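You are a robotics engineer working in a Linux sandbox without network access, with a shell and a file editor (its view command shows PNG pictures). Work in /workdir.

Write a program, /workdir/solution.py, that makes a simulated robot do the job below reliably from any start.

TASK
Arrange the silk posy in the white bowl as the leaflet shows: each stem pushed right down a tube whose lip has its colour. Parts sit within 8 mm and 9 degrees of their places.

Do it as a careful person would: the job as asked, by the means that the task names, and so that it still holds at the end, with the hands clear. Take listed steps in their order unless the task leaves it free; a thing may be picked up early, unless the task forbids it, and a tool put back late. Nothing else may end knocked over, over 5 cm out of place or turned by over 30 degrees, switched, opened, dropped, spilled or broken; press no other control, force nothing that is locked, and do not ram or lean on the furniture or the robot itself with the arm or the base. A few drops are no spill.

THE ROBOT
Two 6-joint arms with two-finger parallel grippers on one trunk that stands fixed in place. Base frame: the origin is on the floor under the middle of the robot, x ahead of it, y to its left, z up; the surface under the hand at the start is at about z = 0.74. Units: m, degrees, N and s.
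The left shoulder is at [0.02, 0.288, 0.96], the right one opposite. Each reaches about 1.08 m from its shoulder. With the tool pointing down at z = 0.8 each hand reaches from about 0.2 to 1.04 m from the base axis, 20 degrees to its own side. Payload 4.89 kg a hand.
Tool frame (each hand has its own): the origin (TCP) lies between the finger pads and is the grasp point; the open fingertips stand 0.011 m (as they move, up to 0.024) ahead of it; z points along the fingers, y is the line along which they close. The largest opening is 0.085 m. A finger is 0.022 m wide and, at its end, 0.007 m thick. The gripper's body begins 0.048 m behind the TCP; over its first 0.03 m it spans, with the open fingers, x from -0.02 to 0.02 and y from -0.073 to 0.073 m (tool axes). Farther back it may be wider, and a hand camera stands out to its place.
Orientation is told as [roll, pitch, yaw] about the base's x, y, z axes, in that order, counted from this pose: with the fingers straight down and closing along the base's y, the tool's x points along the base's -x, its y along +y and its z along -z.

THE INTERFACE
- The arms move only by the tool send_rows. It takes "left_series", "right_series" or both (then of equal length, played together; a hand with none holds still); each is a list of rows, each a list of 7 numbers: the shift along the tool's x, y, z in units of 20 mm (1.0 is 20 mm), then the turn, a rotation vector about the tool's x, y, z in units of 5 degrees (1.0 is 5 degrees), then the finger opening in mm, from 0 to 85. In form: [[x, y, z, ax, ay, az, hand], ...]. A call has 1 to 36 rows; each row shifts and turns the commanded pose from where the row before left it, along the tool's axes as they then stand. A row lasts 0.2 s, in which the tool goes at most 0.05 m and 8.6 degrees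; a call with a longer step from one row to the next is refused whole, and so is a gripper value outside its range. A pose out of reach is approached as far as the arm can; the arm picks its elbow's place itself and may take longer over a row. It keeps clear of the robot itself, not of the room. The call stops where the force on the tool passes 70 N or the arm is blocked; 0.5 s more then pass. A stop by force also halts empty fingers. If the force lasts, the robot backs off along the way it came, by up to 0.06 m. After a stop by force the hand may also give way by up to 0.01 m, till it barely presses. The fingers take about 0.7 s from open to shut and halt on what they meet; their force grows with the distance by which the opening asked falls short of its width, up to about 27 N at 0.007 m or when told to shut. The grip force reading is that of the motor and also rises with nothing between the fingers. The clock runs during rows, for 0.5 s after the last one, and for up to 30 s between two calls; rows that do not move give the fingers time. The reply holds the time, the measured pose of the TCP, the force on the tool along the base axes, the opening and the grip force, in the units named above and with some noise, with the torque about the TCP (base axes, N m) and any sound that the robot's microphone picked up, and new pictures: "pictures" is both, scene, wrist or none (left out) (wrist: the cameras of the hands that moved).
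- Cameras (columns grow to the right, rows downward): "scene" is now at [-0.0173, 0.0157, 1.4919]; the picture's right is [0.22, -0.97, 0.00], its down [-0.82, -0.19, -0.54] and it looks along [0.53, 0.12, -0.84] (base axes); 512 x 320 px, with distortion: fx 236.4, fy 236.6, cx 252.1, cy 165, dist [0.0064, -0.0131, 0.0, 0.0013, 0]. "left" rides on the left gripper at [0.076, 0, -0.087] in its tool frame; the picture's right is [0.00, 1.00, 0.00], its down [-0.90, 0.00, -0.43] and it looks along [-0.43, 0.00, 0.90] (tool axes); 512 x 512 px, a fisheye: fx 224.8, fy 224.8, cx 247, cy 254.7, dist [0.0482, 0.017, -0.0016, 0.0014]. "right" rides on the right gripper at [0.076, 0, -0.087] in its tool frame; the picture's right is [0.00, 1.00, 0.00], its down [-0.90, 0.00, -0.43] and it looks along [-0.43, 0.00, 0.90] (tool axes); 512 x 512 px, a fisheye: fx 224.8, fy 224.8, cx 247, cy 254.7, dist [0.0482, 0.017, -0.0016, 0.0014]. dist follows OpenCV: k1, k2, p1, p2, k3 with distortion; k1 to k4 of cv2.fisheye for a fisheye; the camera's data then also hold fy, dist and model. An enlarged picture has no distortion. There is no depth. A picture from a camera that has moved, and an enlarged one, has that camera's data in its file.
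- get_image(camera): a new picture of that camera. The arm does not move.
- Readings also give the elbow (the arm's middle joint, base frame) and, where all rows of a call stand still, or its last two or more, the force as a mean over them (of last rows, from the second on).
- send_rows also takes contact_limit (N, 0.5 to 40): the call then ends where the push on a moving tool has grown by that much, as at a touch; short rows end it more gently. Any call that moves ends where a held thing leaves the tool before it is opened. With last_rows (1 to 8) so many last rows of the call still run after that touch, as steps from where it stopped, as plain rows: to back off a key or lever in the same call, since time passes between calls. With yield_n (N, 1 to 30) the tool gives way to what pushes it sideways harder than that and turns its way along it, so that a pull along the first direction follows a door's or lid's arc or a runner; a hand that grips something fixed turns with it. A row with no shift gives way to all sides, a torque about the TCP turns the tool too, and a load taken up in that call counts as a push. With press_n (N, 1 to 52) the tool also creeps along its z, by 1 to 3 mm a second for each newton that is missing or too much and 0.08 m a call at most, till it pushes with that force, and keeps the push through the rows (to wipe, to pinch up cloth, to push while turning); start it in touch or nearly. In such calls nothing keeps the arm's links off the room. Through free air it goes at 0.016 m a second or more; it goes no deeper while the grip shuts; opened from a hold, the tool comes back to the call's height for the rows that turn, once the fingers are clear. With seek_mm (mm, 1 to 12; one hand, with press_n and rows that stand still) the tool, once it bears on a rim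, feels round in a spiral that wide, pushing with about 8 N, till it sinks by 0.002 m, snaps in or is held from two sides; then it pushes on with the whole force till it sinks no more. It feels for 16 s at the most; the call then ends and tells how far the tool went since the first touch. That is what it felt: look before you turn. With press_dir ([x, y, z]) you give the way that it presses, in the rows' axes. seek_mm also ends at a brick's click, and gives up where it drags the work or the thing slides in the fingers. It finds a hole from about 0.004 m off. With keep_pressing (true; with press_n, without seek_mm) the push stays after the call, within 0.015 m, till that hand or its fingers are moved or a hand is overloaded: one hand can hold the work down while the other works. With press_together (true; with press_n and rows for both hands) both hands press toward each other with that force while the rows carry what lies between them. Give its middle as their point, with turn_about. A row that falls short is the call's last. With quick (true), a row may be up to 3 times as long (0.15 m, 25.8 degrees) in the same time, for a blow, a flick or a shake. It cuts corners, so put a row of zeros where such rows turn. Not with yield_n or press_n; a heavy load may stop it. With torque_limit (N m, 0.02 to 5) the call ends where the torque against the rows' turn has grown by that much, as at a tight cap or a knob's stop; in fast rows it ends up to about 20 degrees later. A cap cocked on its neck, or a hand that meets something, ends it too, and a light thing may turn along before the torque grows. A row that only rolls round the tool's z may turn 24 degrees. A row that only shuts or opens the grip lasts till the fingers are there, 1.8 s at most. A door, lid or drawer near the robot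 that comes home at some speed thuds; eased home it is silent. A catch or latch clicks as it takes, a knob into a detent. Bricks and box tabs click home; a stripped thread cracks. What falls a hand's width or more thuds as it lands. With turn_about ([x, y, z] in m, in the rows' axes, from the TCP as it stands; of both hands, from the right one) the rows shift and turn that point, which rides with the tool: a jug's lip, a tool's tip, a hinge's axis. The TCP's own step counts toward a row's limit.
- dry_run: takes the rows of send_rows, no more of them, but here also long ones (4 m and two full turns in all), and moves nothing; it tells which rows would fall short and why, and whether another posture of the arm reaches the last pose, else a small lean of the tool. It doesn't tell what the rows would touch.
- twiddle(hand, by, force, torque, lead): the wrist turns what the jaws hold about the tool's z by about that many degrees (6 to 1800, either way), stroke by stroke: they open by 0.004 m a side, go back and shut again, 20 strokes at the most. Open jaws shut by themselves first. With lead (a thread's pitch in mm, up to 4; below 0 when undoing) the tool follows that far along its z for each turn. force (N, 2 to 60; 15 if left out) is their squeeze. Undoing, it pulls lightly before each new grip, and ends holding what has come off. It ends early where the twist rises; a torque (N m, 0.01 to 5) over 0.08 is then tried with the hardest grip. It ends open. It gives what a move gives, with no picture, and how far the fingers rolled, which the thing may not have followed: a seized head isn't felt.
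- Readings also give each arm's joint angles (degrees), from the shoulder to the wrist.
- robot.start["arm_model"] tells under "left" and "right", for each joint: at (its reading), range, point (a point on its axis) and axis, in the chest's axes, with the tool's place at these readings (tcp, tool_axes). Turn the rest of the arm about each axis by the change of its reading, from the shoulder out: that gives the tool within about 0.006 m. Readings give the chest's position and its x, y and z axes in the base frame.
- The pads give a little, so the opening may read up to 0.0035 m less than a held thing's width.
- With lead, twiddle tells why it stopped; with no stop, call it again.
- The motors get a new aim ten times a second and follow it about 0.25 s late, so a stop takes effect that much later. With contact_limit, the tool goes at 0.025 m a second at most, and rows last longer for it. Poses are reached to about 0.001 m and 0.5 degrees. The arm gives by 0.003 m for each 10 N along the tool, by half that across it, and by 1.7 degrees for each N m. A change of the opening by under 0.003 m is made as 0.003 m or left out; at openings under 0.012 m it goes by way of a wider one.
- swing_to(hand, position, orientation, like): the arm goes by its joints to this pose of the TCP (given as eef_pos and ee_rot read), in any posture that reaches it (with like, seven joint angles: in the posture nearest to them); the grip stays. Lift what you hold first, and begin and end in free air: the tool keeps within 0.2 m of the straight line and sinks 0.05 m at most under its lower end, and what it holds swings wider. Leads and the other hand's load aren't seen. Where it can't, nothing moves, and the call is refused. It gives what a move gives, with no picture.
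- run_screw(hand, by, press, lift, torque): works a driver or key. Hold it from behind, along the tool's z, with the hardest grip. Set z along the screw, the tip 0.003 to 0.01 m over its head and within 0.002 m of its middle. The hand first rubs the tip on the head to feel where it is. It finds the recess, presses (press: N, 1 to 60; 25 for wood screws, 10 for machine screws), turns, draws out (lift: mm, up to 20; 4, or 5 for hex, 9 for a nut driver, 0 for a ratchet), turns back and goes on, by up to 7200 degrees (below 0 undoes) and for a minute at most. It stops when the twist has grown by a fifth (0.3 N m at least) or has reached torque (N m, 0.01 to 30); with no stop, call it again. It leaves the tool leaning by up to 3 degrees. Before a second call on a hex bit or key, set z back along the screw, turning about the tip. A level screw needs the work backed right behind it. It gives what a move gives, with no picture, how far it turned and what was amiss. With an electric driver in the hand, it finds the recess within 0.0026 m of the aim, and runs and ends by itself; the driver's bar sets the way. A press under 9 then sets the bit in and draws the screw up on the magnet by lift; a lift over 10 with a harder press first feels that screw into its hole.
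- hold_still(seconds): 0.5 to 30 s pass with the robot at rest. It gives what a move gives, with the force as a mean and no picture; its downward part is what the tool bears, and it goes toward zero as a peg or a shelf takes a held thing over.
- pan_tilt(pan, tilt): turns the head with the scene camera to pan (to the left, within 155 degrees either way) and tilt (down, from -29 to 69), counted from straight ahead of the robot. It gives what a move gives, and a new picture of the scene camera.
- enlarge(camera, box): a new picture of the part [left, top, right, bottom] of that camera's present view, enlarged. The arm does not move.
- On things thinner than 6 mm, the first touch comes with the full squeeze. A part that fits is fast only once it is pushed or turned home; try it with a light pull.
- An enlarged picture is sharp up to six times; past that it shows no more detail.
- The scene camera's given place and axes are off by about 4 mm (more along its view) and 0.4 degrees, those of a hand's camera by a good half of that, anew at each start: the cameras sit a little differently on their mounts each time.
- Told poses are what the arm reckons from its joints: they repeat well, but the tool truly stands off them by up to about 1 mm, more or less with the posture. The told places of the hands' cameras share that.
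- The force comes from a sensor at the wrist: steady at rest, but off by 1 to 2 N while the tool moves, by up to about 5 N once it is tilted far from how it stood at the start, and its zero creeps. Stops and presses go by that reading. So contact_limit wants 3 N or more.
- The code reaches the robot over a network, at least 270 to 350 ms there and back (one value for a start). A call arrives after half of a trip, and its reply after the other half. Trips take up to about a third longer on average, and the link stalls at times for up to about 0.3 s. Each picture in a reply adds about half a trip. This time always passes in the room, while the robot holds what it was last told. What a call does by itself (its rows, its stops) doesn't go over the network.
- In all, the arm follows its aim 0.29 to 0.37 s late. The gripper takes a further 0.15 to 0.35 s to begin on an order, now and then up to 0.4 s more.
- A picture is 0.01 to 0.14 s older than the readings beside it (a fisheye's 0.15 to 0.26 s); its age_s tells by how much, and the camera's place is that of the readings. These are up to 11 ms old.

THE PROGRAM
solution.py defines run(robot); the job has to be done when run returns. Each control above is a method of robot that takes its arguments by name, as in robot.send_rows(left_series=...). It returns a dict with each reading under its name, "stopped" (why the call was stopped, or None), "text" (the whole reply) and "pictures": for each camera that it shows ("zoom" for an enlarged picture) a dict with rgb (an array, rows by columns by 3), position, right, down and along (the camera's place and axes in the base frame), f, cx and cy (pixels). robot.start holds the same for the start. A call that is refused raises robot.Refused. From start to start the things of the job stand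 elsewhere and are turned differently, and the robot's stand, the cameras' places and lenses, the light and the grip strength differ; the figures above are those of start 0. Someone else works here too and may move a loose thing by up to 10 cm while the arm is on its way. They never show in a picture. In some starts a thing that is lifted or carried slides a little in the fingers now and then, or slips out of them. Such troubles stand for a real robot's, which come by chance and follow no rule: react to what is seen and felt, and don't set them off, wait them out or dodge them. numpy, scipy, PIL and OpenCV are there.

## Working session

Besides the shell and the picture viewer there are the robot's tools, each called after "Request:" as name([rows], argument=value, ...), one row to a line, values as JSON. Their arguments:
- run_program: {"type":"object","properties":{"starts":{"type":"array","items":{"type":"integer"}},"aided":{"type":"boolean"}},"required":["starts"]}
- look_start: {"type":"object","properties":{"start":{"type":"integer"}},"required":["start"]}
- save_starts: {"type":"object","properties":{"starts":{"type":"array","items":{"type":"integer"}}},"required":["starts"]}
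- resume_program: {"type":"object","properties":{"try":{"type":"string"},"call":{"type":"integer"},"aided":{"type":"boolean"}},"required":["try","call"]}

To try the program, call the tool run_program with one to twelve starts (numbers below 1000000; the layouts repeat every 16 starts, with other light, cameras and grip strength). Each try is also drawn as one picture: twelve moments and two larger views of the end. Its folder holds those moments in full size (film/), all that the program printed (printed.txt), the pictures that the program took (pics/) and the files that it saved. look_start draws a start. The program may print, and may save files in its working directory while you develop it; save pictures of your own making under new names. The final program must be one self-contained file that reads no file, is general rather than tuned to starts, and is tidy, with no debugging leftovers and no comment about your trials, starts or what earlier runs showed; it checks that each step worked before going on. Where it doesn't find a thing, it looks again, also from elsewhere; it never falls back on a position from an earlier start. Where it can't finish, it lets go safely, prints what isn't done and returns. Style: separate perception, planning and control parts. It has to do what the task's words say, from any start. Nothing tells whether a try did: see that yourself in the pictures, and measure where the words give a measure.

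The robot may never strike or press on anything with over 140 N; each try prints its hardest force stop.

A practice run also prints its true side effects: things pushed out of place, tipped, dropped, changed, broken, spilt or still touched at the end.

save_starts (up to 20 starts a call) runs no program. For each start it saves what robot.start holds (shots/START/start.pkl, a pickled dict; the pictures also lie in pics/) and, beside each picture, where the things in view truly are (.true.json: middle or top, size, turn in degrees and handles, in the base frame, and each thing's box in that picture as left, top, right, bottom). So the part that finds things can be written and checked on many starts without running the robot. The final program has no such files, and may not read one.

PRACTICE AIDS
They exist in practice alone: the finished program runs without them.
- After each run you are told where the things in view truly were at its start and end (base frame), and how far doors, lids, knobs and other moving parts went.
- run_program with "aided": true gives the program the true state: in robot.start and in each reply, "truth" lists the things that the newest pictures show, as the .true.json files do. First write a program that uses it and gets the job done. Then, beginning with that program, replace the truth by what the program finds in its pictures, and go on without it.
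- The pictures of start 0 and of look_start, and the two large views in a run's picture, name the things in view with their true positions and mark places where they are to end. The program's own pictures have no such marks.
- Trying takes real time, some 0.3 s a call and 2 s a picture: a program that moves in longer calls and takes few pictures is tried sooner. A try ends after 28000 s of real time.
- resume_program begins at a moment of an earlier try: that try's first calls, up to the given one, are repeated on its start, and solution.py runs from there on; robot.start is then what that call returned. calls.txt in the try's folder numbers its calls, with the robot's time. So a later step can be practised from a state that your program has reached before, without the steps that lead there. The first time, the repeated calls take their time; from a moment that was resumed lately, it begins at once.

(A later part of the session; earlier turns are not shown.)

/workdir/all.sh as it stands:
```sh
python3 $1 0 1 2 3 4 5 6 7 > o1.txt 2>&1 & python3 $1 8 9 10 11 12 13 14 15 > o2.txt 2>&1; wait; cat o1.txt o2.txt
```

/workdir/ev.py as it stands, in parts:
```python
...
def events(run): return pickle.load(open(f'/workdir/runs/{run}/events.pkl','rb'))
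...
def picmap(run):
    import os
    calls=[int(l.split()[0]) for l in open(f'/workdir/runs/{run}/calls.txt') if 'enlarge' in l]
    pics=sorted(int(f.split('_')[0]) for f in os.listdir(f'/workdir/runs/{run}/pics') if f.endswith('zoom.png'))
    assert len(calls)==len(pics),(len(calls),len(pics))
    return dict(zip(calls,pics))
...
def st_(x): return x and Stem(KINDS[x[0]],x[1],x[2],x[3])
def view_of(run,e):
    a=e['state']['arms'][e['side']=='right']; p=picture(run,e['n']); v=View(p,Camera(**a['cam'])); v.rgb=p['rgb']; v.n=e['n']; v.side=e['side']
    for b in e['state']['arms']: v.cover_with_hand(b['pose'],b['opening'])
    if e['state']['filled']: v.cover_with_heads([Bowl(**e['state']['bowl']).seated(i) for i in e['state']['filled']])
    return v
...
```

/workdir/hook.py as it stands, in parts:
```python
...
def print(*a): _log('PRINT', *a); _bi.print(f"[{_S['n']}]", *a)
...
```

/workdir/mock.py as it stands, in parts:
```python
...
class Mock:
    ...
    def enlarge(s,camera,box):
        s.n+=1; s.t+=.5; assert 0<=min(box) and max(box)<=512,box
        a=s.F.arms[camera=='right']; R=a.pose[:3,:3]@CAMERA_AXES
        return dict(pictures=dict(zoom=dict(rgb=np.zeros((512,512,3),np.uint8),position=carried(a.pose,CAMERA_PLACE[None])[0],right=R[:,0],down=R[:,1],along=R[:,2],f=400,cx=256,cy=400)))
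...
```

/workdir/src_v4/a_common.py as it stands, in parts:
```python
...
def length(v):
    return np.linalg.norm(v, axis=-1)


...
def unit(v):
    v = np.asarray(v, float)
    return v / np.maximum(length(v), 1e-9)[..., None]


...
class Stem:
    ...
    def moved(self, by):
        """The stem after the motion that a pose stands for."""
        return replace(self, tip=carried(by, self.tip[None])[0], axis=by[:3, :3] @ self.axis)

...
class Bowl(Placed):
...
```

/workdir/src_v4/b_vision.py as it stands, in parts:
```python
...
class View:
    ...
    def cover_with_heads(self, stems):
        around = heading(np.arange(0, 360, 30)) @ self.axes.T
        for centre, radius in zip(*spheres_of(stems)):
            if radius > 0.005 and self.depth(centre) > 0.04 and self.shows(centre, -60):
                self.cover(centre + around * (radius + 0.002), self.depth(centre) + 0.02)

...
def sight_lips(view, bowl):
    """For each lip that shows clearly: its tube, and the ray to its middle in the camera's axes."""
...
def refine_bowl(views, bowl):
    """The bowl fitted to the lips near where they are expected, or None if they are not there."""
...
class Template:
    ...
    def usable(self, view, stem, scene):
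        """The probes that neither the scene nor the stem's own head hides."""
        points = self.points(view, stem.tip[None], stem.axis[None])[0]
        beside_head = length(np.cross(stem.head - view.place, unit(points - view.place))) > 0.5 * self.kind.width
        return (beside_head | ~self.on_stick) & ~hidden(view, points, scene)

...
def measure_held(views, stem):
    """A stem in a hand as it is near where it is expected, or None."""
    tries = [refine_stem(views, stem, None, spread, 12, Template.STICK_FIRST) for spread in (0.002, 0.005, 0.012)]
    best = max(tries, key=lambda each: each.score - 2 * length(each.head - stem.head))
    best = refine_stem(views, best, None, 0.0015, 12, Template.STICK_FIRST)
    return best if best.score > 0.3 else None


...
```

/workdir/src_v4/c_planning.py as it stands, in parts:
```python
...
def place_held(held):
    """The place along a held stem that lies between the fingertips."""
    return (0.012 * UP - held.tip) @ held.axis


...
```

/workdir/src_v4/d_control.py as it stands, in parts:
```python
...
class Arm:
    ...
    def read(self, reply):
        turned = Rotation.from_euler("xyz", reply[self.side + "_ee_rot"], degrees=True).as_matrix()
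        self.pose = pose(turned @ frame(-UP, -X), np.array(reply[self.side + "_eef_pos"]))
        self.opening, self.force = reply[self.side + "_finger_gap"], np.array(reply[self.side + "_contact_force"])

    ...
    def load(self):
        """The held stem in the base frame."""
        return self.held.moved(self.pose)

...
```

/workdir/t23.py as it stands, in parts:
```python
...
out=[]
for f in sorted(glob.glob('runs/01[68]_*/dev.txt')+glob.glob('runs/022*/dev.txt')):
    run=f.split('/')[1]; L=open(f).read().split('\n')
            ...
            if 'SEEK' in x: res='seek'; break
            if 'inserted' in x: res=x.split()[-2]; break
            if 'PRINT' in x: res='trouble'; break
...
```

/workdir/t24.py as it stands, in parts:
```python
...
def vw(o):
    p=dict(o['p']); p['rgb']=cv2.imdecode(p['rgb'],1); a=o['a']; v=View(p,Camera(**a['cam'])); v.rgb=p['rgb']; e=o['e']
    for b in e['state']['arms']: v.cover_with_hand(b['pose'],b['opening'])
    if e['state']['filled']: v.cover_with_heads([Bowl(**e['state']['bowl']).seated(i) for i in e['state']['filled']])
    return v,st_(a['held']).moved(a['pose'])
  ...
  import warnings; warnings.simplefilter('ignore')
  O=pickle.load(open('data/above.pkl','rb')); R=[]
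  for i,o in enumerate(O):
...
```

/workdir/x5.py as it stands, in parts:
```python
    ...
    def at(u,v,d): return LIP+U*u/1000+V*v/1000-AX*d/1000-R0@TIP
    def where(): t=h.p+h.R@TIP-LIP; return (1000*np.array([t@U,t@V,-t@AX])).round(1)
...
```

View /workdir/v/a.png

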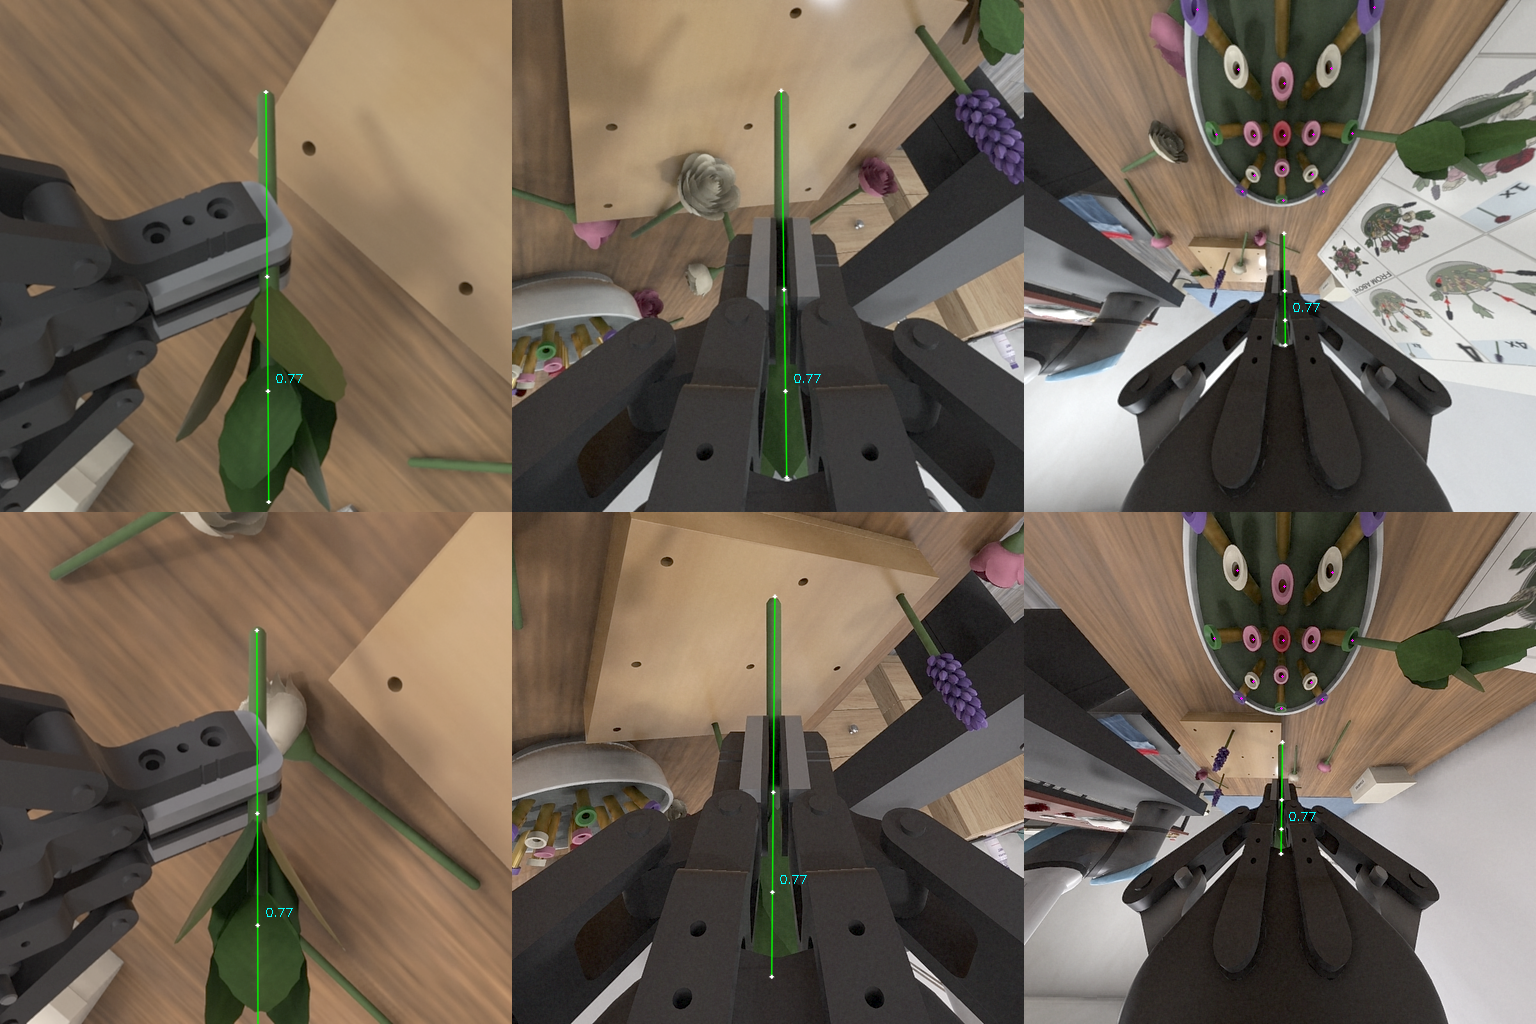

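```bash
cd /workdir; export OMP_NUM_THREADS=1; grep -m3 enlarge runs/022_start28/calls.txt; cat > t.py <<'E'
from ev import *
import re,collections
R=[]
for run in ('022_start28','022_start30','022_start43','022_start34','022_start39','018_start30'):
    pm=picmap(run)
    for l in open(f'runs/{run}/calls.txt'):
        if 'enlarge' in l:
            n=int(l.split()[0]); d=json.load(open(f'runs/{run}/pics/{pm[n]:03d}_zoom.json')); m=re.search(r'\[(.*?)\]',l)
            R.append((run,n,m and eval(m.group(0)),d['f'],d['cx'],d['cy']))
print(len(R),sum(r[3]<125 for r in R)); 
for r in sorted(R,key=lambda r:r[3])[:60:4]: print(r)
print(np.percentile([r[3] for r in R if r[3]>125],[0,1,5,50,100]))
for r in sorted([r for r in R if r[3]>125],key=lambda r:-abs(r[5]-256)/r[3])[:12]: print(r,np.degrees(np.arctan(r[5]/r[3])).round(1))
E
python3 t.py
```

```text
3 6.5 s enlarge
5 9.3 s enlarge
7 12.0 s enlarge
1465 56
('022_start28', 65, None, 119.4, 255.8, 255.8)
('022_start30', 106, None, 119.4, 255.8, 255.8)
('022_start43', 64, None, 119.4, 255.8, 255.8)
('022_start43', 194, None, 119.4, 255.8, 255.8)
('022_start34', 170, None, 119.4, 255.8, 255.8)
('022_start39', 126, None, 119.4, 255.8, 255.8)
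('018_start30', 115, None, 119.4, 255.8, 255.8)
('018_start30', 227, None, 119.4, 255.8, 255.8)
('018_start30', 363, None, 119.4, 255.8, 255.8)
('018_start30', 459, None, 119.4, 255.8, 255.8)
('018_start30', 531, None, 119.4, 255.8, 255.8)
('018_start30', 632, None, 119.4, 255.8, 255.8)
('018_start30', 732, None, 119.4, 255.8, 255.8)
('018_start30', 872, None, 119.4, 255.8, 255.8)
('022_start34', 586, None, 186.7, 400.2, 400.2)
[186.7   334.676 352.1   509.1   881.8  ]
('022_start39', 338, None, 449.2, 244.5, 704.3) 57.5
('018_start30', 1042, None, 472.3, 224.4, 709.3) 56.3
('022_start28', 417, None, 470.9, 229.5, 706.2) 56.3
('022_start30', 354, None, 540.5, 254.0, 771.5) 55.0
('022_start39', 274, None, 490.2, 260.8, 721.8) 55.8
('022_start34', 446, None, 467.2, 223.1, 697.7) 56.2
('022_start34', 355, None, 548.5, 266.8, 772.4) 54.6
('018_start30', 981, None, 549.5, 248.6, 772.8) 54.6
('022_start43', 283, None, 553.6, 261.3, 771.9) 54.4
('022_start30', 322, None, 479.2, 226.0, 702.4) 55.7
('022_start39', 306, None, 505.0, 259.3, 725.5) 55.2
('022_start28', 385, None, 567.7, 252.2, 778.4) 53.9
```

```bash
cd /workdir; cat > solution.py <<'E'
import pickle
def run(robot):
    out=[]
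    for box in ([196,196,316,316],[126,126,386,386],[126,1,386,261],[126,10,386,270],[126,20,386,280],[126,30,386,290],[176,1,336,161],[176,10,336,170],[156,1,356,201],[1,1,261,261],[30,30,290,290],[50,50,310,310],[60,20,320,280],[0,0,512,512]):
        p=robot.enlarge(camera='left',box=box)['pictures']['zoom']; out.append((box,p)); print(box,p['f'],p['cx'],p['cy'])
    pickle.dump((out,robot.start['pictures']['left']),open('zooms.pkl','wb'))
E
```

```text
(no output)
```

Request:
resume_program(try="022_start28", call=2, aided=true)

```text
start 28: the program crashed; ended at 14 s after 14 calls; force stops 0; side effects: none; picture: runs/029_start28/film.png
truly, at the start (base frame, m): posy bowl middle [0.551, 0.076, 0.779], turned -90.0 degrees; leaf sprig middle [0.414, 0.365, 0.754], turned 9.0 degrees; leaf sprig middle [0.38, 0.076, 0.75], turned -135.0 degrees; leaf sprig middle [0.64, 0.384, 0.75], turned -92.0 degrees; leaf sprig middle [0.349, -0.127, 0.75], turned 162.0 degrees; lavender stem middle [0.391, 0.394, 0.808], turned -90.0 degrees; lavender stem middle [0.392, -0.195, 0.808], turned 0.0 degrees; lavender stem middle [0.463, 0.544, 0.808], turned 90.0 degrees; lavender stem middle [0.462, -0.047, 0.808], turned 180.0 degrees; cream rose middle [0.572, 0.597, 0.752], turned -180.0 degrees; cream rose middle [0.584, -0.308, 0.752], turned -116.0 degrees; cream rose middle [0.449, 0.26, 0.751], turned -23.0 degrees; cream rose middle [0.595, -0.172, 0.751], turned -169.0 degrees; pink rose middle [0.397, 0.646, 0.752], turned -142.0 degrees; pink rose middle [0.324, -0.28, 0.752], turned -164.0 degrees; pink rose middle [0.377, 0.31, 0.751], turned 40.0 degrees
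truly, at the end (base frame, m): posy bowl middle [0.551, 0.076, 0.779], turned -90.0 degrees; leaf sprig middle [0.414, 0.365, 0.754], turned 9.0 degrees; leaf sprig middle [0.38, 0.076, 0.75], turned -135.0 degrees; leaf sprig middle [0.64, 0.384, 0.75], turned -92.0 degrees; leaf sprig middle [0.349, -0.127, 0.75], turned 162.0 degrees; lavender stem middle [0.391, 0.394, 0.808], turned -90.0 degrees; lavender stem middle [0.392, -0.195, 0.808], turned 0.0 degrees; lavender stem middle [0.463, 0.544, 0.808], turned 90.0 degrees; lavender stem middle [0.462, -0.047, 0.808], turned 180.0 degrees; cream rose middle [0.572, 0.597, 0.752], turned -180.0 degrees; cream rose middle [0.584, -0.308, 0.752], turned -116.0 degrees; cream rose middle [0.449, 0.26, 0.751], turned -23.0 degrees; cream rose middle [0.595, -0.172, 0.751], turned -169.0 degrees; pink rose middle [0.397, 0.646, 0.752], turned -142.0 degrees; pink rose middle [0.324, -0.28, 0.752], turned -164.0 degrees; pink rose middle [0.377, 0.31, 0.751], turned 40.0 degrees
[196, 196, 316, 316] 913.9 216.1 250.2
[126, 126, 386, 386] 353.6 234.3 252.7
[126, 1, 386, 261] 119.4 255.8 255.8
[126, 10, 386, 270] 167.7 152.3 359.4
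[126, 20, 386, 280] 267.3 232.9 474.4
[126, 30, 386, 290] 278.2 233.1 456.5
[176, 1, 336, 161] 358.0 229.7 668.8
[176, 10, 336, 170] 381.8 229.2 661.9
[156, 1, 356, 201] 181.8 122.0 389.6
[1, 1, 261, 261] 228.5 489.8 489.8
[30, 30, 290, 290] 212.1 454.7 454.7
[50, 50, 310, 310] 203.1 435.5 435.5
[60, 20, 320, 280] 194.6 417.1 417.1
[0, 0, 512, 512] 119.4 255.8 255.8
Traceback (most recent call last):
  File "solution.py", line 6, in run
    pickle.dump((out,robot.start['pictures']['left']),open('zooms.pkl','wb'))
                     ~~~~~~~~~~~~~~~~~~~~~~~^^^^^^^^
KeyError: 'left'
```

```bash
cd /workdir; cat > solution.py <<'E'
import pickle
def run(robot):
    out=[]
    for box in ([196,196,316,316],[126,126,386,386],[126,1,386,261],[126,10,386,270],[126,20,386,280],[176,1,336,161],[156,1,356,201],[156,12,356,212],[166,1,346,181],[156,20,356,220],[110,20,370,280],[140,20,400,280]):
        p=robot.enlarge(camera='left',box=box)['pictures']['zoom']; out.append((box,p)); print(box,p['f'],p['cx'],p['cy'])
    pickle.dump(out,open('zooms.pkl','wb'))
E
python3 -c "
import pickle
for s in range(16):
    st=pickle.load(open(f'shots/{s}/start.pkl','rb')); print([[st['pictures'][k][x] for x in ('f','cx','cy')] for k in ('left','right')])" | head -8
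```

```text
[[224.8, 247.0, 254.7], [224.8, 247.0, 254.7]]
[[224.8, 247.0, 254.7], [224.8, 247.0, 254.7]]
[[224.8, 247.0, 254.7], [224.8, 247.0, 254.7]]
[[224.8, 247.0, 254.7], [224.8, 247.0, 254.7]]
[[224.8, 247.0, 254.7], [224.8, 247.0, 254.7]]
[[224.8, 247.0, 254.7], [224.8, 247.0, 254.7]]
[[224.8, 247.0, 254.7], [224.8, 247.0, 254.7]]
[[224.8, 247.0, 254.7], [224.8, 247.0, 254.7]]
```

Request:
resume_program(try="022_start28", call=2, aided=true)

```text
start 28: the program ran to its end; ended at 13 s after 12 calls; force stops 0; side effects: none; picture: runs/030_start28/film.png
truly, at the start (base frame, m): posy bowl middle [0.551, 0.076, 0.779], turned -90.0 degrees; leaf sprig middle [0.414, 0.365, 0.754], turned 9.0 degrees; leaf sprig middle [0.38, 0.076, 0.75], turned -135.0 degrees; leaf sprig middle [0.64, 0.384, 0.75], turned -92.0 degrees; leaf sprig middle [0.349, -0.127, 0.75], turned 162.0 degrees; lavender stem middle [0.391, 0.394, 0.808], turned -90.0 degrees; lavender stem middle [0.392, -0.195, 0.808], turned 0.0 degrees; lavender stem middle [0.463, 0.544, 0.808], turned 90.0 degrees; lavender stem middle [0.462, -0.047, 0.808], turned 180.0 degrees; cream rose middle [0.572, 0.597, 0.752], turned -180.0 degrees; cream rose middle [0.584, -0.308, 0.752], turned -116.0 degrees; cream rose middle [0.449, 0.26, 0.751], turned -23.0 degrees; cream rose middle [0.595, -0.172, 0.751], turned -169.0 degrees; pink rose middle [0.397, 0.646, 0.752], turned -142.0 degrees; pink rose middle [0.324, -0.28, 0.752], turned -164.0 degrees; pink rose middle [0.377, 0.31, 0.751], turned 40.0 degrees
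truly, at the end (base frame, m): posy bowl middle [0.551, 0.076, 0.779], turned -90.0 degrees; leaf sprig middle [0.414, 0.365, 0.754], turned 9.0 degrees; leaf sprig middle [0.38, 0.076, 0.75], turned -135.0 degrees; leaf sprig middle [0.64, 0.384, 0.75], turned -92.0 degrees; leaf sprig middle [0.349, -0.127, 0.75], turned 162.0 degrees; lavender stem middle [0.391, 0.394, 0.808], turned -90.0 degrees; lavender stem middle [0.392, -0.195, 0.808], turned 0.0 degrees; lavender stem middle [0.463, 0.544, 0.808], turned 90.0 degrees; lavender stem middle [0.462, -0.047, 0.808], turned 180.0 degrees; cream rose middle [0.572, 0.597, 0.752], turned -180.0 degrees; cream rose middle [0.584, -0.308, 0.752], turned -116.0 degrees; cream rose middle [0.449, 0.26, 0.751], turned -23.0 degrees; cream rose middle [0.595, -0.172, 0.751], turned -169.0 degrees; pink rose middle [0.397, 0.646, 0.752], turned -142.0 degrees; pink rose middle [0.324, -0.28, 0.752], turned -164.0 degrees; pink rose middle [0.377, 0.31, 0.751], turned 40.0 degrees
[196, 196, 316, 316] 913.9 216.1 250.2
[126, 126, 386, 386] 353.6 234.3 252.7
[126, 1, 386, 261] 119.4 255.8 255.8
[126, 10, 386, 270] 167.7 152.3 359.4
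[126, 20, 386, 280] 267.3 232.9 474.4
[176, 1, 336, 161] 358.0 229.7 668.8
[156, 1, 356, 201] 181.8 122.0 389.6
[156, 12, 356, 212] 325.6 231.3 574.3
[166, 1, 346, 181] 327.9 230.9 622.7
[156, 20, 356, 220] 342.3 230.9 565.1
[110, 20, 370, 280] 267.6 273.7 473.5
[140, 20, 400, 280] 176.9 132.5 379.1
```

```bash
cd /workdir; export OMP_NUM_THREADS=1; cat > t.py <<'E'
import pickle,cv2,numpy as np
Z=pickle.load(open('runs/030_start28/zooms.pkl','rb'))
g=lambda p:cv2.cvtColor(p['rgb'],cv2.COLOR_RGB2GRAY).astype(np.float32)
ref=Z[4][1]
for box,p in Z:
    k=p['f']/ref['f']; M=np.array([[k,0,p['cx']-k*ref['cx']],[0,k,p['cy']-k*ref['cy']]])
    src=cv2.GaussianBlur(g(p),(0,0),max(.3,k*.7))
    w=cv2.warpAffine(src,M,(512,512),flags=cv2.INTER_CUBIC|cv2.WARP_INVERSE_MAP,borderValue=np.nan); ok=np.isfinite(w); ys,xs=np.where(ok); r=cv2.GaussianBlur(g(ref),(0,0),max(.7,.7/k))
    y0,y1,x0,x1=ys.min()+6,ys.max()-6,xs.min()+6,xs.max()-6
    A=np.eye(2,3,dtype=np.float32)
    try: cc,A=cv2.findTransformECC(r[y0:y1,x0:x1],np.nan_to_num(w)[y0:y1,x0:x1],A,cv2.MOTION_AFFINE)
    except Exception as e: print(box,'fail'); continue
    c=np.array([(x1-x0)/2,(y1-y0)/2,1]); print(box,p['f'],round(cc,3),'shift deg',np.degrees((A@c-c[:2])/ref['f']).round(2),'scale',A[0,0].round(4),A[1,1].round(4))
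E
python3 t.py
```

```text
[196, 196, 316, 316] 913.9 0.98 shift deg [0.05 0.05] scale 1.0032 0.996
[126, 126, 386, 386] 353.6 0.999 shift deg [0.02 0.01] scale 0.9997 0.9996
[126, 1, 386, 261] 119.4 0.995 shift deg [-0.09 -0.06] scale 1.0001 0.9996
[126, 10, 386, 270] 167.7 0.998 shift deg [-0.06 -0.02] scale 0.9997 0.9995
[126, 20, 386, 280] 267.3 1.0 shift deg [0. 0.] scale 1.0 1.0
[176, 1, 336, 161] 358.0 0.999 shift deg [0.03 0.04] scale 0.9994 0.9997
[156, 1, 356, 201] 181.8 0.998 shift deg [-0.04 -0.  ] scale 0.9995 0.9996
[156, 12, 356, 212] 325.6 1.0 shift deg [0.02 0.02] scale 0.9997 0.9998
[166, 1, 346, 181] 327.9 0.999 shift deg [0.02 0.04] scale 0.9996 0.9997
[156, 20, 356, 220] 342.3 0.999 shift deg [0.02 0.01] scale 0.9996 0.9998
[110, 20, 370, 280] 267.6 1.0 shift deg [0.   0.02] scale 0.9996 0.9995
[140, 20, 400, 280] 176.9 0.998 shift deg [-0.05  0.01] scale 0.9994 0.9996
```

```bash
cd /workdir; export OMP_NUM_THREADS=1; cat > t.py <<'E'
from ev import *
for run in ('016_start23','022_start28','022_start30','018_start30','022_start43'):
    E=events(run); pm=picmap(run); held={n for e in E if e['tag']=='held' for n in e['views']}; R=[]
    for e in E:
        if e['tag']=='look':
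            a=e['state']['arms'][e['side']=='right']; d=json.load(open(f'runs/{run}/pics/{pm[e["n"]]:03d}_zoom.json'))
            P=a['pose']; pl=(np.array(d['position'])-P[:3,3])@P[:3,:3]-CAMERA_PLACE; Rm=np.array([d[k] for k in ('right','down','along')]).T
            rv=Rotation.from_matrix((P[:3,:3]@CAMERA_AXES).T@Rm).as_rotvec(degrees=True)
            kind=('holder' if a['held'] else 'helper') if e['n'] in held else 'above' if a['held'] else 'other'
            R.append((kind,a['held'] and a['held'][0]==0,*(pl*1000),*rv))
    print(run)
    for k,leaf in (('holder',True),('holder',False),('helper',None),('above',True),('above',False),('other',None)):
        G=np.array([r[2:] for r in R if r[0]==k and r[1]==leaf])
        if len(G): print('  ',k,leaf,len(G),'mean',G.mean(0).round(2),'sd',G.std(0).round(2),'max',np.abs(G).max(0).round(1))
E
python3 t.py; python3 -c "
import json;print(json.load(open('runs/022_start28/pics/060_zoom.json')))"
```

```text
016_start23
   holder True 4 mean [-0.56  0.23 -0.04  0.04 -0.06  0.  ] sd [0.3  0.66 0.28 0.03 0.05 0.08] max [0.9 1.4 0.5 0.1 0.1 0.1]
   holder False 24 mean [-0.16  0.07 -0.14  0.06 -0.04  0.04] sd [0.55 0.66 0.4  0.04 0.1  0.1 ] max [1.2 1.5 1.  0.1 0.3 0.4]
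   helper None 28 mean [-0.3   0.04 -0.24  0.07 -0.04  0.02] sd [0.35 0.52 0.39 0.05 0.06 0.06] max [1.2 1.2 1.  0.2 0.1 0.1]
   above True 4 mean [-0.43 -0.19 -0.21  0.05 -0.04  0.04] sd [0.07 0.49 0.19 0.09 0.04 0.09] max [0.5 1.  0.5 0.2 0.1 0.2]
   above False 14 mean [-0.4   0.03 -0.31  0.05  0.    0.06] sd [0.64 0.68 0.27 0.07 0.07 0.05] max [1.7 1.1 1.  0.2 0.1 0.1]
   other None 87 mean [-0.22 -0.03 -0.22  0.06 -0.03  0.03] sd [0.55 0.52 0.27 0.08 0.08 0.06] max [1.7 1.4 1.  0.2 0.2 0.2]
022_start28
   holder True 4 mean [ 0.11  0.2  -0.62  0.06  0.03  0.01] sd [0.45 0.48 0.34 0.11 0.04 0.06] max [0.6 1.  1.2 0.2 0.1 0.1]
   holder False 23 mean [-0.39 -0.17 -0.43  0.05 -0.02 -0.03] sd [0.41 0.58 0.41 0.1  0.08 0.09] max [1.6 1.1 1.4 0.2 0.2 0.2]
   helper None 27 mean [-0.45 -0.06 -0.37  0.05 -0.01 -0.04] sd [0.46 0.54 0.35 0.08 0.05 0.08] max [1.4 1.  1.2 0.2 0.1 0.1]
   above True 4 mean [-0.53 -0.35 -0.26  0.06  0.03 -0.04] sd [0.51 0.35 0.28 0.1  0.06 0.09] max [1.2 0.7 0.7 0.2 0.1 0.1]
   above False 13 mean [-0.3  -0.33 -0.44  0.09 -0.01 -0.02] sd [0.72 0.51 0.37 0.1  0.08 0.06] max [1.5 1.2 0.9 0.2 0.1 0.1]
   other None 102 mean [-0.27 -0.16 -0.2   0.05 -0.02 -0.03] sd [0.54 0.47 0.27 0.11 0.09 0.07] max [1.6 1.4 1.  0.3 0.2 0.2]
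022_start30
   holder True 4 mean [-0.56 -0.5  -0.32  0.12  0.03  0.04] sd [0.23 0.45 0.2  0.08 0.1  0.05] max [0.9 0.9 0.6 0.2 0.2 0.1]
   holder False 22 mean [-0.34 -0.19  0.    0.08 -0.02  0.01] sd [0.56 0.56 0.41 0.1  0.12 0.08] max [1.1 1.1 0.8 0.3 0.3 0.1]
   helper None 26 mean [-0.55  0.04  0.11  0.04 -0.05 -0.01] sd [0.34 0.71 0.42 0.1  0.11 0.1 ] max [1.1 1.6 1.1 0.2 0.3 0.2]
   above True 4 mean [-0.58  0.41 -0.13  0.08 -0.    0.01] sd [0.45 0.41 0.26 0.1  0.06 0.08] max [1.3 1.1 0.5 0.2 0.1 0.1]
   above False 13 mean [-0.31  0.32 -0.29  0.02 -0.03  0.02] sd [0.33 0.66 0.23 0.09 0.09 0.08] max [0.8 1.4 0.7 0.2 0.2 0.1]
   other None 99 mean [-0.45  0.09 -0.15  0.01 -0.02 -0.  ] sd [0.56 0.52 0.29 0.1  0.12 0.07] max [1.8 1.4 1.3 0.3 0.2 0.2]
018_start30
   holder True 33 mean [-0.36 -0.15 -0.2   0.04  0.09  0.12] sd [0.24 0.27 0.2  0.05 0.05 0.05] max [0.7 0.8 0.6 0.2 0.2 0.2]
   holder False 26 mean [-0.52  0.04 -0.05  0.07 -0.04 -0.02] sd [0.45 0.77 0.45 0.13 0.15 0.1 ] max [1.7 1.6 0.9 0.5 0.4 0.2]
   helper None 59 mean [-0.65  0.42  0.15 -0.01  0.04 -0.02] sd [0.4  0.75 0.43 0.09 0.11 0.08] max [1.2 1.6 1.1 0.2 0.2 0.2]
   above True 33 mean [-0.44  0.07 -0.09  0.06 -0.02  0.04] sd [0.23 0.14 0.16 0.1  0.06 0.09] max [1.4 0.4 0.4 0.2 0.1 0.2]
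   above False 16 mean [-0.16 -0.06 -0.24  0.07 -0.01  0.02] sd [0.36 0.67 0.27 0.1  0.1  0.08] max [0.9 1.1 0.6 0.2 0.2 0.2]
   other None 111 mean [-0.36  0.02 -0.17  0.02 -0.01  0.  ] sd [0.51 0.45 0.28 0.11 0.11 0.07] max [1.7 1.5 1.  0.3 0.3 0.2]
022_start43
   holder True 6 mean [-0.36  0.04 -0.1   0.11  0.06  0.06] sd [0.37 0.38 0.34 0.08 0.11 0.06] max [1.1 0.8 0.5 0.2 0.2 0.1]
   holder False 25 mean [-0.06 -0.14 -0.01  0.03  0.02  0.03] sd [0.6  0.6  0.35 0.09 0.09 0.08] max [1.1 1.3 0.8 0.3 0.2 0.3]
   helper None 31 mean [-0.26  0.12 -0.05  0.02  0.04  0.03] sd [0.5  0.53 0.41 0.07 0.1  0.08] max [1.1 1.2 1.2 0.2 0.2 0.2]
   above True 6 mean [-0.4  -0.15 -0.19  0.08 -0.01  0.06] sd [0.21 0.25 0.21 0.07 0.07 0.1 ] max [0.7 0.7 0.6 0.2 0.1 0.1]
   above False 16 mean [-0.19 -0.23 -0.39  0.06  0.01  0.02] sd [0.64 0.52 0.24 0.09 0.09 0.05] max [1.5 1.2 0.8 0.2 0.1 0.1]
   other None 96 mean [-0.21  0.03 -0.21  0.02 -0.02  0.02] sd [0.49 0.46 0.29 0.09 0.09 0.06] max [1.5 1.1 1.2 0.2 0.2 0.3]Traceback (most recent call last):
  File "<string>", line 2, in <module>
    import json;print(json.load(open('runs/022_start28/pics/060_zoom.json')))
                                ~~~~^^^^^^^^^^^^^^^^^^^^^^^^^^^^^^^^^^^^^^^
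FileNotFoundError: [Errno 2] No such file or directory: 'runs/022_start28/pics/060_zoom.json'
```

```bash
cd /workdir; export OMP_NUM_THREADS=1; cat > t.py <<'E'
from t24 import *
import functools
ev=functools.cache(events)
O=pickle.load(open('data/above.pkl','rb')); R=[]
for i,o in enumerate(O):
    e=next(e for e in ev(o['run']) if e['tag']=='look' and e['n']==o['n']); t=[t['centre'] for t in e['truth'] if 'bowl' in t['name']]
    v,s=vw(o); v.cover_with_heads([s]); b0=Bowl(**o['e']['state']['bowl']); b=refine_bowl([v],b0)
    if not t or b is None: continue
    P=o['a']['pose']; out=unit(s.axis*[1,1,0]) if s.axis[2]<.999 else X; side=np.cross(UP,out)
    d=(b.centre-t[0])*[1,1,0]; d0=(b0.centre-t[0])*[1,1,0]
    R.append((KINDS.index(s.kind),v.focal<200,o['res']=='True',d@out*1000,d@side*1000,d0@out*1000,d0@side*1000,o['run'],o['n'],len(sight_lips(v,b))))
for k in range(5):
  for fb in (True,False):
    for ok in (True,False):
        G=np.array([r[3:7] for r in R if r[:3]==(k,fb,ok) and r[7]!='018_start30'])
        if len(G): print(KINDS[k].name,'fallback',fb,'ok',ok,len(G),'mean',G.mean(0).round(1),'sd',G.std(0).round(1))
for r in R:
    if r[0]==0 and not r[2] and (r[7]!='018_start30' or r[8]<240): print(r[7:],np.round(r[3:7],1))
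E
python3 t.py
```

```text
leaf sprig fallback True ok True 78 mean [-0.4 -0.1  0.1 -0. ] sd [0.7 0.6 1.  0.7]
leaf sprig fallback True ok False 16 mean [ 0.1 -0.1  0.2 -0.2] sd [0.7 0.5 0.7 0.5]
leaf sprig fallback False ok True 6 mean [-0.5  0.4 -0.1  0.3] sd [0.5 0.3 0.4 0.5]
lavender stem fallback False ok True 91 mean [-0.2  0.2  0.   0. ] sd [0.9 0.7 0.9 1. ]
cream rose fallback True ok True 2 mean [-0.5  0.   0.3  0.1] sd [0.4 0.2 0.9 0.3]
cream rose fallback False ok True 83 mean [-0.1  0.  -0.   0. ] sd [1.  0.8 0.8 0.8]
cream rose fallback False ok False 4 mean [-0.7  0.5  0.5  0.7] sd [1.  0.8 0.5 0.7]
pink rose fallback False ok True 86 mean [-0.1  0.1  0.1  0. ] sd [1.  0.7 0.9 0.9]
pink rose fallback False ok False 11 mean [-0.9 -0.  -0.8 -0.2] sd [1.7 0.6 0.8 0.5]
red rose fallback False ok True 21 mean [-0.2 -0.1  0.1 -0.4] sd [0.8 1.1 1.5 1. ]
red rose fallback False ok False 2 mean [ 0.2 -0.  -0.   0.1] sd [0.3 0.3 0.7 0.3]
('016_start17', 141, 14) [ 0.3  0.  -0.3 -0.3]
('016_start17', 159, 14) [0.4 0.3 0.3 0. ]
('016_start25', 152, 14) [-0.3 -0.6 -0.3  0.1]
('016_start26', 122, 14) [-0.5 -0.1 -0.3  0.2]
('018_start16', 292, 14) [ 1.3 -0.2  1.2 -0. ]
('018_start22', 64, 14) [-0.5 -0.   0.2 -0. ]
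('018_start22', 107, 12) [-0.6  1.1 -0.1 -0.5]
('018_start30', 102, 14) [0.2 1.  0.3 0.2]
('018_start30', 115, 14) [0.3 1.  0.2 1. ]
('018_start30', 128, 14) [-0.7  1.  -0.7  1. ]
('018_start30', 141, 13) [-0.7  1.1 -0.7  1. ]
('018_start30', 227, 14) [-0.6  1.  -0.7 -0.2]
('022_start28', 146, 14) [ 1.2 -0.9  1.7  0.9]
('022_start30', 174, 14) [-0.2  0.3  0.3 -0.6]
('022_start30', 228, 14) [0.6 0.2 0.3 0.2]
('022_start31', 239, 15) [ 1.   0.5  1.3 -0.2]
('022_start34', 95, 13) [-0.5 -0.3 -0.6 -1. ]
('022_start39', 64, 14) [-0.5 -0.9  0.3 -1.1]
('022_start39', 95, 13) [ 1.4 -0.2  0.9 -0.5]
('022_start39', 126, 14) [-0.7 -0.7 -1.4  0.2]
('022_start43', 128, 13) [-0.1  0.5  0.2 -0.5]
```

```bash
cd /workdir; export OMP_NUM_THREADS=1; cat > t.py <<'E'
from t24 import *
import re,collections
O=pickle.load(open('data/above.pkl','rb')); R=[]
for o in O:
    L=open(f"runs/{o['run']}/dev.txt").read().split('\n'); i=next(i for i,l in enumerate(L) if l.startswith(f'[{o["n"]:4d}') and 'bowl' in l)
    F=[]
    for x in L[i+1:i+8]:
        if 'feel ' in x: F.append((np.array(eval(re.findall(r'\[[^\[]*\]',x)[-1])),'True' in x,float(re.search(r'e left ([\d.]+)',x).group(1))))
        if 'inserted' in x or 'PRINT' in x: break
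    if len(F)<2: continue
    P=o['a']['pose']; h=st_(o['a']['held']); s=h.moved(P); y=P[:3,1]; inp=np.cross(y,s.axis); inp*=np.sign(inp@P[:3,2])
    d=F[1][0]-F[0][0]; R.append((KINDS.index(s.kind),o['res'],o['run'],o['n'],F[1][1],F[1][2],d@inp,d@y,d@s.axis,h.at(place_held(h))[1]*1000,h.tip[1]*1000,o['e']['side']))
for k in range(5):
    G=np.array([r[6:11] for r in R if r[0]==k and not r[4]]); print(KINDS[k].name,len(G),'F(inplane +=along fingers, y, axis), y at fingers, y at tip: mean',G.mean(0).round(1),'sd',G.std(0).round(1))
by=collections.defaultdict(list)
for r in R:
    if r[0]==0: by[r[2]].append(f"{r[11][0]}{'T%.0f'%r[5] if r[4] else ''}({r[6]:.1f},{r[7]:.1f}|{r[10]:.1f})")
for k,v in by.items(): print(k,*v[:7])
E
python3 t.py
```

```text
leaf sprig 95 F(inplane +=along fingers, y, axis), y at fingers, y at tip: mean [ 0.5  0.2  1.  -0.2 -0. ] sd [1.3 1.3 1.2 0.9 0.5]
lavender stem 95 F(inplane +=along fingers, y, axis), y at fingers, y at tip: mean [ 0.5 -0.2  0.4 -0.1 -0.1] sd [1.  0.9 0.6 0.6 0.6]
cream rose 91 F(inplane +=along fingers, y, axis), y at fingers, y at tip: mean [ 0.1 -0.1  0.3 -0.2 -0.2] sd [0.5 1.3 0.6 0.9 3.4]
pink rose 95 F(inplane +=along fingers, y, axis), y at fingers, y at tip: mean [ 0.1 -0.1  0.1 -0.2 -1.4] sd [0.5 1.1 0.5 0.9 6.7]
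red rose 24 F(inplane +=along fingers, y, axis), y at fingers, y at tip: mean [0.2 0.2 0.3 0.  0.1] sd [0.6 1.2 0.6 0.9 1.1]
016_start17 r(-0.5,-1.0|-0.0) l(-0.4,0.5|0.2) l(1.8,1.1|0.1) lT22(-0.1,0.9|-0.5) l(0.9,0.0|0.4) l(-0.0,1.1|-0.4)
016_start18 r(0.3,0.1|0.3) r(0.3,1.7|0.6) l(0.4,-0.2|-0.1) l(2.3,-0.7|0.1)
016_start23 l(1.1,-0.2|-0.5) l(1.3,0.4|-0.4) r(-1.1,3.6|1.3) l(1.6,0.2|-0.6)
016_start24 l(-0.2,0.5|0.4) l(1.5,-2.5|-0.1) r(-1.0,1.5|0.7) r(0.5,-1.1|0.3)
016_start25 r(0.9,-0.3|0.0) l(2.3,0.9|-0.4) l(0.4,0.4|-0.4) rT22(0.3,-0.2|0.7) r(2.6,-1.1|-0.3)
016_start26 r(0.2,2.5|0.3) l(2.3,-0.6|-0.1) l(-1.7,2.5|0.3) l(-1.0,1.5|0.2) r(-0.0,0.3|0.3)
016_start27 l(2.0,0.5|0.2) l(1.8,1.5|0.4) l(0.7,0.2|0.1) l(-0.9,0.2|-0.1)
016_start29 l(-1.5,-1.2|-0.2) l(-0.3,-3.3|-0.3) r(1.2,-0.1|0.6) l(0.5,-3.0|-0.2)
018_start16 r(0.4,-0.1|0.5) r(0.2,2.7|0.3) r(-1.7,-0.3|1.0) r(-0.6,2.3|0.6) r(0.7,1.5|0.6)
018_start19 l(1.7,-0.7|-0.4) r(-0.0,2.6|0.7) l(0.6,0.1|-0.1) l(0.3,-0.0|-0.1)
018_start20 r(2.3,0.8|0.3) r(2.3,-1.6|0.6) l(-1.5,0.6|-0.3) l(0.8,0.2|-0.3)
018_start21 r(0.2,0.3|-0.0) r(0.5,-0.6|-0.9) r(-0.2,2.0|0.1) l(0.3,0.1|0.3)
018_start22 lT21(0.1,-0.1|-0.4) l(2.0,1.0|0.3) rT22(0.2,-0.2|-0.6) r(1.9,-0.9|-0.5) l(1.3,-0.7|-0.6) r(2.5,0.9|-0.7)
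018_start28 r(-0.8,2.7|1.2) l(2.8,-1.4|-0.4) l(1.9,0.8|-0.5)
018_start30 lT22(-0.9,0.5|0.4) lT2(-0.4,0.4|-0.1) lT21(0.2,-0.8|0.5) lT21(-0.9,-0.0|0.1) r(-1.0,-0.3|-0.8) lT20(-0.3,1.3|0.4) lT20(0.1,0.0|0.4)
018_start31 r(1.9,1.1|0.6) l(1.1,-0.2|-1.2) l(0.2,0.3|-0.1) l(2.0,-1.3|-0.9)
022_start28 r(-0.4,0.6|0.0) l(1.5,0.3|-0.5) rT22(0.6,-0.7|1.5) l(1.7,-0.1|0.1)
022_start30 r(1.7,-0.0|-0.6) r(2.2,-2.9|-0.6) lT21(0.5,0.1|-0.1) lT4(-3.4,0.6|0.2)
022_start31 l(0.8,-0.1|-1.0) l(0.2,-0.8|-1.6) l(1.5,-2.1|-1.1) r(0.4,-2.3|1.6)
022_start33 l(1.1,0.8|-0.8) l(-2.7,2.1|0.1) l(-0.1,0.3|-0.3) l(-0.5,-0.6|-0.8)
022_start34 r(-0.2,0.8|-0.3) lT8(0.7,1.6|-0.3) l(1.1,-2.3|-0.5) l(-0.5,0.9|0.2)
022_start39 lT6(-0.6,-0.6|-0.1) rT21(-0.1,-0.3|0.5) l(-0.6,-0.3|0.3) l(-2.7,1.0|0.1) l(2.9,-1.2|-0.2)
022_start42 l(1.1,0.1|0.6) l(1.0,-0.1|-0.0) r(1.9,0.7|-0.0) r(-1.0,0.1|-0.4)
022_start43 l(0.9,0.3|0.3) l(1.7,0.9|0.7) lT21(0.5,0.8|0.2) r(-0.3,2.0|0.1) l(-1.1,-0.1|0.3)
```

```bash
cd /workdir; export OMP_NUM_THREADS=1; rm data/above.pkl; cat > t26.py <<'E'
from ev import *
import glob,dev
runs=sorted(f.split('/')[1] for f in glob.glob('runs/01[68]_*/dev.txt')+glob.glob('runs/022*/dev.txt'))[int(sys.argv[1])::2]
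def norm(v):
    g=v.maps['green']; v.maps['green']=np.minimum(g/np.maximum(cv2.dilate(cv2.blur(g,(3,3)),np.ones((17,17))),.4),1)
def parts(V,s):
    t=TEMPLATES[s.kind]; return np.array([t.fit([v],[t.usable(v,s,None)],s.tip[None],s.axis[None])[0] for v in V]+[t.fit(V,[t.usable(v,s,None) for v in V],s.tip[None],s.axis[None])[0]])
R=[]
for run in runs:
    E=events(run); looks={e['n']:e for e in E if e['tag']=='look'}
    for e in E:
        if e['tag']=='held' and not (run=='018_start30' and 260<e['n']<900):
            V=[view_of(run,looks[n]) for n in e['views']]; b=st_(e['before']); old=st_(e['after']); po=old and parts(V,old)
            for v in V: norm(v)
            new=measure_held(V,b); ts=[np.array(t['centre']) for t in e['truth'] if t['name']==b.kind.name]; t=min(ts,key=lambda t:length(t-b.at(.06)),default=None)
            R.append(dict(run=run,n=e['n'],before=e['before'],old=e['after'],new=new and (KINDS.index(new.kind),new.tip,new.axis,new.score),t=t,po=po,pn=new and parts(V,new),pon=old and parts(V,old)))
pickle.dump(R,open(f'data/held{sys.argv[1]}.pkl','wb')); print(len(R))
E
time (python3 t26.py 0 & python3 t26.py 1; wait)
```

```text
310
329
real	1m10.098s
user	1m43.273s
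sys	0m1.470s
```

```bash
cd /workdir; export OMP_NUM_THREADS=1; cat > t27.py <<'E'
from ev import *
R=pickle.load(open('data/held0.pkl','rb'))+pickle.load(open('data/held1.pkl','rb'))
def err(x,t):
    x=st_(x); e=(t-x.at(x.kind.length/2))*1000; return e@x.axis,length(np.cross(e,x.axis))
for k in range(5):
    G=[r for r in R if r['before'][0]==k and r['old'] and r['new']]
    T=[r for r in G if r['t'] is not None and length(r['t']-st_(r['new']).at(.06))<.04]
    print(KINDS[k].name,len(G),len(T),'tip change',np.percentile([length(r['old'][1]-r['new'][1])*1000 for r in G],[50,90,99,100]).round(1))
    if T:
      for w in ('old','new'): A=np.array([err(r[w],r['t']) for r in T]); print('   ',w,'along',np.percentile(A[:,0],[0,5,50,95,100]).round(1),'across',np.percentile(A[:,1],[50,95,100]).round(1))
    print('    end contrast',np.percentile([r['pn'][2,2]-r['pn'][2,3] for r in G],[0,1,5,50]).round(2),'stick',np.percentile([r['pn'][2,0]-r['pn'][2,1] for r in G],[0,1,5,50]).round(2),'score',np.percentile([r['new'][3] for r in G],[0,1,5,50]).round(2))
for r in R:
    if not r['old'] or not r['new']: print(r['run'],r['n'],r['before'][0],'old',r['old'] and r['old'][3],'new',r['new'] and r['new'][3]); continue
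    d=length(r['old'][1]-r['new'][1])*1000; c=r['pn'][:,2]-r['pn'][:,3]
    if d>1.5 or c[2]<.45: print(r['run'],r['n'],r['before'][0],round(d,1),'end',c.round(2),'old end',(r['pon'][:,2]-r['pon'][:,3]).round(2),'stick',(r['pn'][:,0]-r['pn'][:,1]).round(2),round(r['old'][3],2),round(r['new'][3],2))
E
python3 t27.py
```

```text
leaf sprig 112 112 tip change [0.1 0.7 1.8 2.1]
    old along [-2.2 -1.1  0.1  1.5  2.4] across [3.1 4.8 5.4]
    new along [-2.2 -1.1  0.1  1.8  2.4] across [3.2 4.6 5.4]
    end contrast [0.58 0.59 0.68 0.86] stick [0.45 0.53 0.62 0.71] score [0.62 0.65 0.71 0.76]
lavender stem 101 101 tip change [0.  0.1 0.8 3.1]
    old along [-2.5 -1.8 -0.6  1.   1.3] across [0.9 1.7 2.2]
    new along [-2.5 -1.9 -0.5  1.   1.4] across [0.9 1.7 2.2]
    end contrast [0.53 0.6  0.64 0.88] stick [0.71 0.75 0.79 0.85] score [0.75 0.75 0.77 0.82]
cream rose 180 180 tip change [ 0.   0.1  1.7 24.1]
    old along [-2.3 -1.5 -0.1  1.4  2.9] across [1.1 2.3 3.3]
    new along [-5.3 -1.6 -0.1  1.4  2.9] across [ 1.1  2.3 12.8]
    end contrast [0.49 0.5  0.64 0.88] stick [0.49 0.57 0.68 0.79] score [0.58 0.64 0.7  0.78]
pink rose 198 149 tip change [0.  0.3 1.6 2.4]
    old along [-3.8 -1.4 -0.1  1.4  2.8] across [1.  1.9 4.1]
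    new along [-3.7 -1.2 -0.   1.5  2.8] across [1.  2.  4.1]
    end contrast [0.55 0.55 0.62 0.87] stick [0.6  0.62 0.64 0.77] score [0.69 0.7  0.72 0.8 ]
red rose 48 0 tip change [ 0.1  0.2 15.1 27.3]
    end contrast [0.49 0.53 0.62 0.83] stick [0.52 0.53 0.61 0.68] score [0.67 0.68 0.69 0.76]
016_start25 119 0 1.5 end [0.64 0.89 0.78] old end [0.92 0.61 0.78] stick [0.6  0.62 0.67] 0.71 0.72
016_start25 555 3 1.6 end [0.62 0.92 0.79] old end [0.81 0.62 0.72] stick [0.79 0.61 0.77] 0.82 0.82
018_start22 424 2 2.0 end [0.62 0.65 0.64] old end [0.95 0.34 0.65] stick [0.75 0.66 0.77] 0.79 0.8
018_start30 1224 2 1.6 end [0.56 0.89 0.73] old end [0.88 0.64 0.77] stick [0.75 0.72 0.79] 0.67 0.66
022_start34 547 2 24.1 end [0.93 0.08 0.5 ] old end [0.9  0.67 0.8 ] stick [0.84 0.07 0.49] 0.71 0.58
022_start34 674 3 2.4 end [0.6  0.86 0.86] old end [0.6  0.87 0.87] stick [0.51 0.57 0.62] 0.73 0.77
022_start42 121 0 2.1 end [0.5  0.9  0.71] old end [0.95 0.46 0.71] stick [0.74 0.54 0.68] 0.71 0.73
022_start42 844 3 1.7 end [0.84 0.63 0.75] old end [0.43 0.91 0.67] stick [0.66 0.61 0.69] 0.75 0.77
022_start42 991 4 27.3 end [0.76 0.95 0.87] old end [0.13 0.95 0.53] stick [0.58 0.66 0.66] 0.71 0.78
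018_start21 218 0 1.9 end [0.57 0.89 0.74] old end [0.91 0.64 0.79] stick [0.46 0.51 0.53] 0.63 0.65
022_start43 312 1 3.1 end [0.83 0.6  0.72] old end [0.33 0.93 0.64] stick [0.68 0.85 0.82] 0.79 0.75
```

```bash
cd /workdir; export OMP_NUM_THREADS=1; cat t3.py; bash all.sh t3.py > t3_old.txt; cat t3_old.txt | cut -c1-220
```

```text
from dev import *
for s in map(int,sys.argv[1:]):
    S,C,b,T=loadc(s); t0=time.time()
    sc=Scene(b,find_leaflet(S),find_blocks(S)); sc.table=find_table(S); st=find_stems(S,sc,ndimage.binary_dilation(find_table(S),iterations=12)); o=[]
    for k in KINDS:
        o.append('| '+k.name[:4])
        for x in st:
            if x.kind is k:
                c=x.at(k.length/2); ts=[length(np.array(t['centre'])-c) for t in T if t['name']==k.name]
                e=min(ts+[1]); o.append(f"{x.score*100:.0f}"+('' if e<.007 else f'(e{e*1000:.0f})' if e<.03 else '?'))
    print(s,len(sc.blocks),round(time.time()-t0),*o)
    pickle.dump([(KINDS.index(x.kind),x.tip,x.axis,x.score) for x in st],open(f'data/stems{s}.pkl','wb'))
0 2 8 | leaf 71 67 62 57 | lave 53 51 49 47 | crea 73 66 66 63 | pink 80? 74 64 57 | red  60?
1 2 7 | leaf 73 72(e10) 71 66 45? | lave 51 50 49 42 | crea 70 67 67 63 | pink 70 57 56? 55 | red  62?
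2 2 8 | leaf 74 67 59 59 36? | lave 51 50 49 42 | crea 70 64 62 61 | pink 65 64 62 53? | red  63?
3 2 10 | leaf 72 65 65 59 | lave 52 52 48 42 | crea 74 66 66 63 | pink 72 68? 68 65 38? 35? | red  67?
4 2 9 | leaf 75 69 66 62 | lave 51 48 47 46 | crea 70 66 63 59 | pink 68 64 63 58? | red  66?
5 2 10 | leaf 73 68 62 61 | lave 51 49 49 45 | crea 66 66 58 54 | pink 65 65 63 60? | red  55?
6 2 8 | leaf 72 64 58 52(e10) 43? 40(e29) | lave 53 48 47 46 | crea 72 66 62 58 | pink 70 62? 57 52 | red  55?
7 2 8 | leaf 72 71 66 59 | lave 54 54 53 50 | crea 77 70 69 66 | pink 76 66 65 64? | red  64?
8 2 9 | leaf 66 65 61 57 | lave 52 49 49 45 | crea 69 67 62 54 | pink 69 69 66? 62 | red  60?
9 2 9 | leaf 70 70 65 62 34? | lave 52 51 50 46 | crea 73 69 67 64 | pink 74 70 69 65? | red  63?
10 2 8 | leaf 68 64 56 55 | lave 49 46 44 44 | crea 73 71 70 58? | pink 68 66 63 54? | red  61?
11 2 8 | leaf 64 57 55 54 | lave 49 48 46 45 | crea 72 67 61 49 | pink 65 64 64 57? | red  65? 35?
12 2 9 | leaf 69 66 60 57 | lave 50 48 47 46 | crea 71 66 64 60 | pink 76 72 67 60? | red  63?
13 2 10 | leaf 71 70 62 57 40? 36? | lave 53 52 51 42 | crea 70 65 61 50 | pink 66 61? 60 56 | red  66?
14 2 10 | leaf 72 58 56 54 | lave 51 48 48 40 | crea 70 65 63 59 | pink 71 69 63? 62 36? | red  71?
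15 2 8 | leaf 64 59 57 55 37? | lave 52 48 48 46 | crea 68 68 66 60 | pink 68 60? 57 54 | red  67?
```

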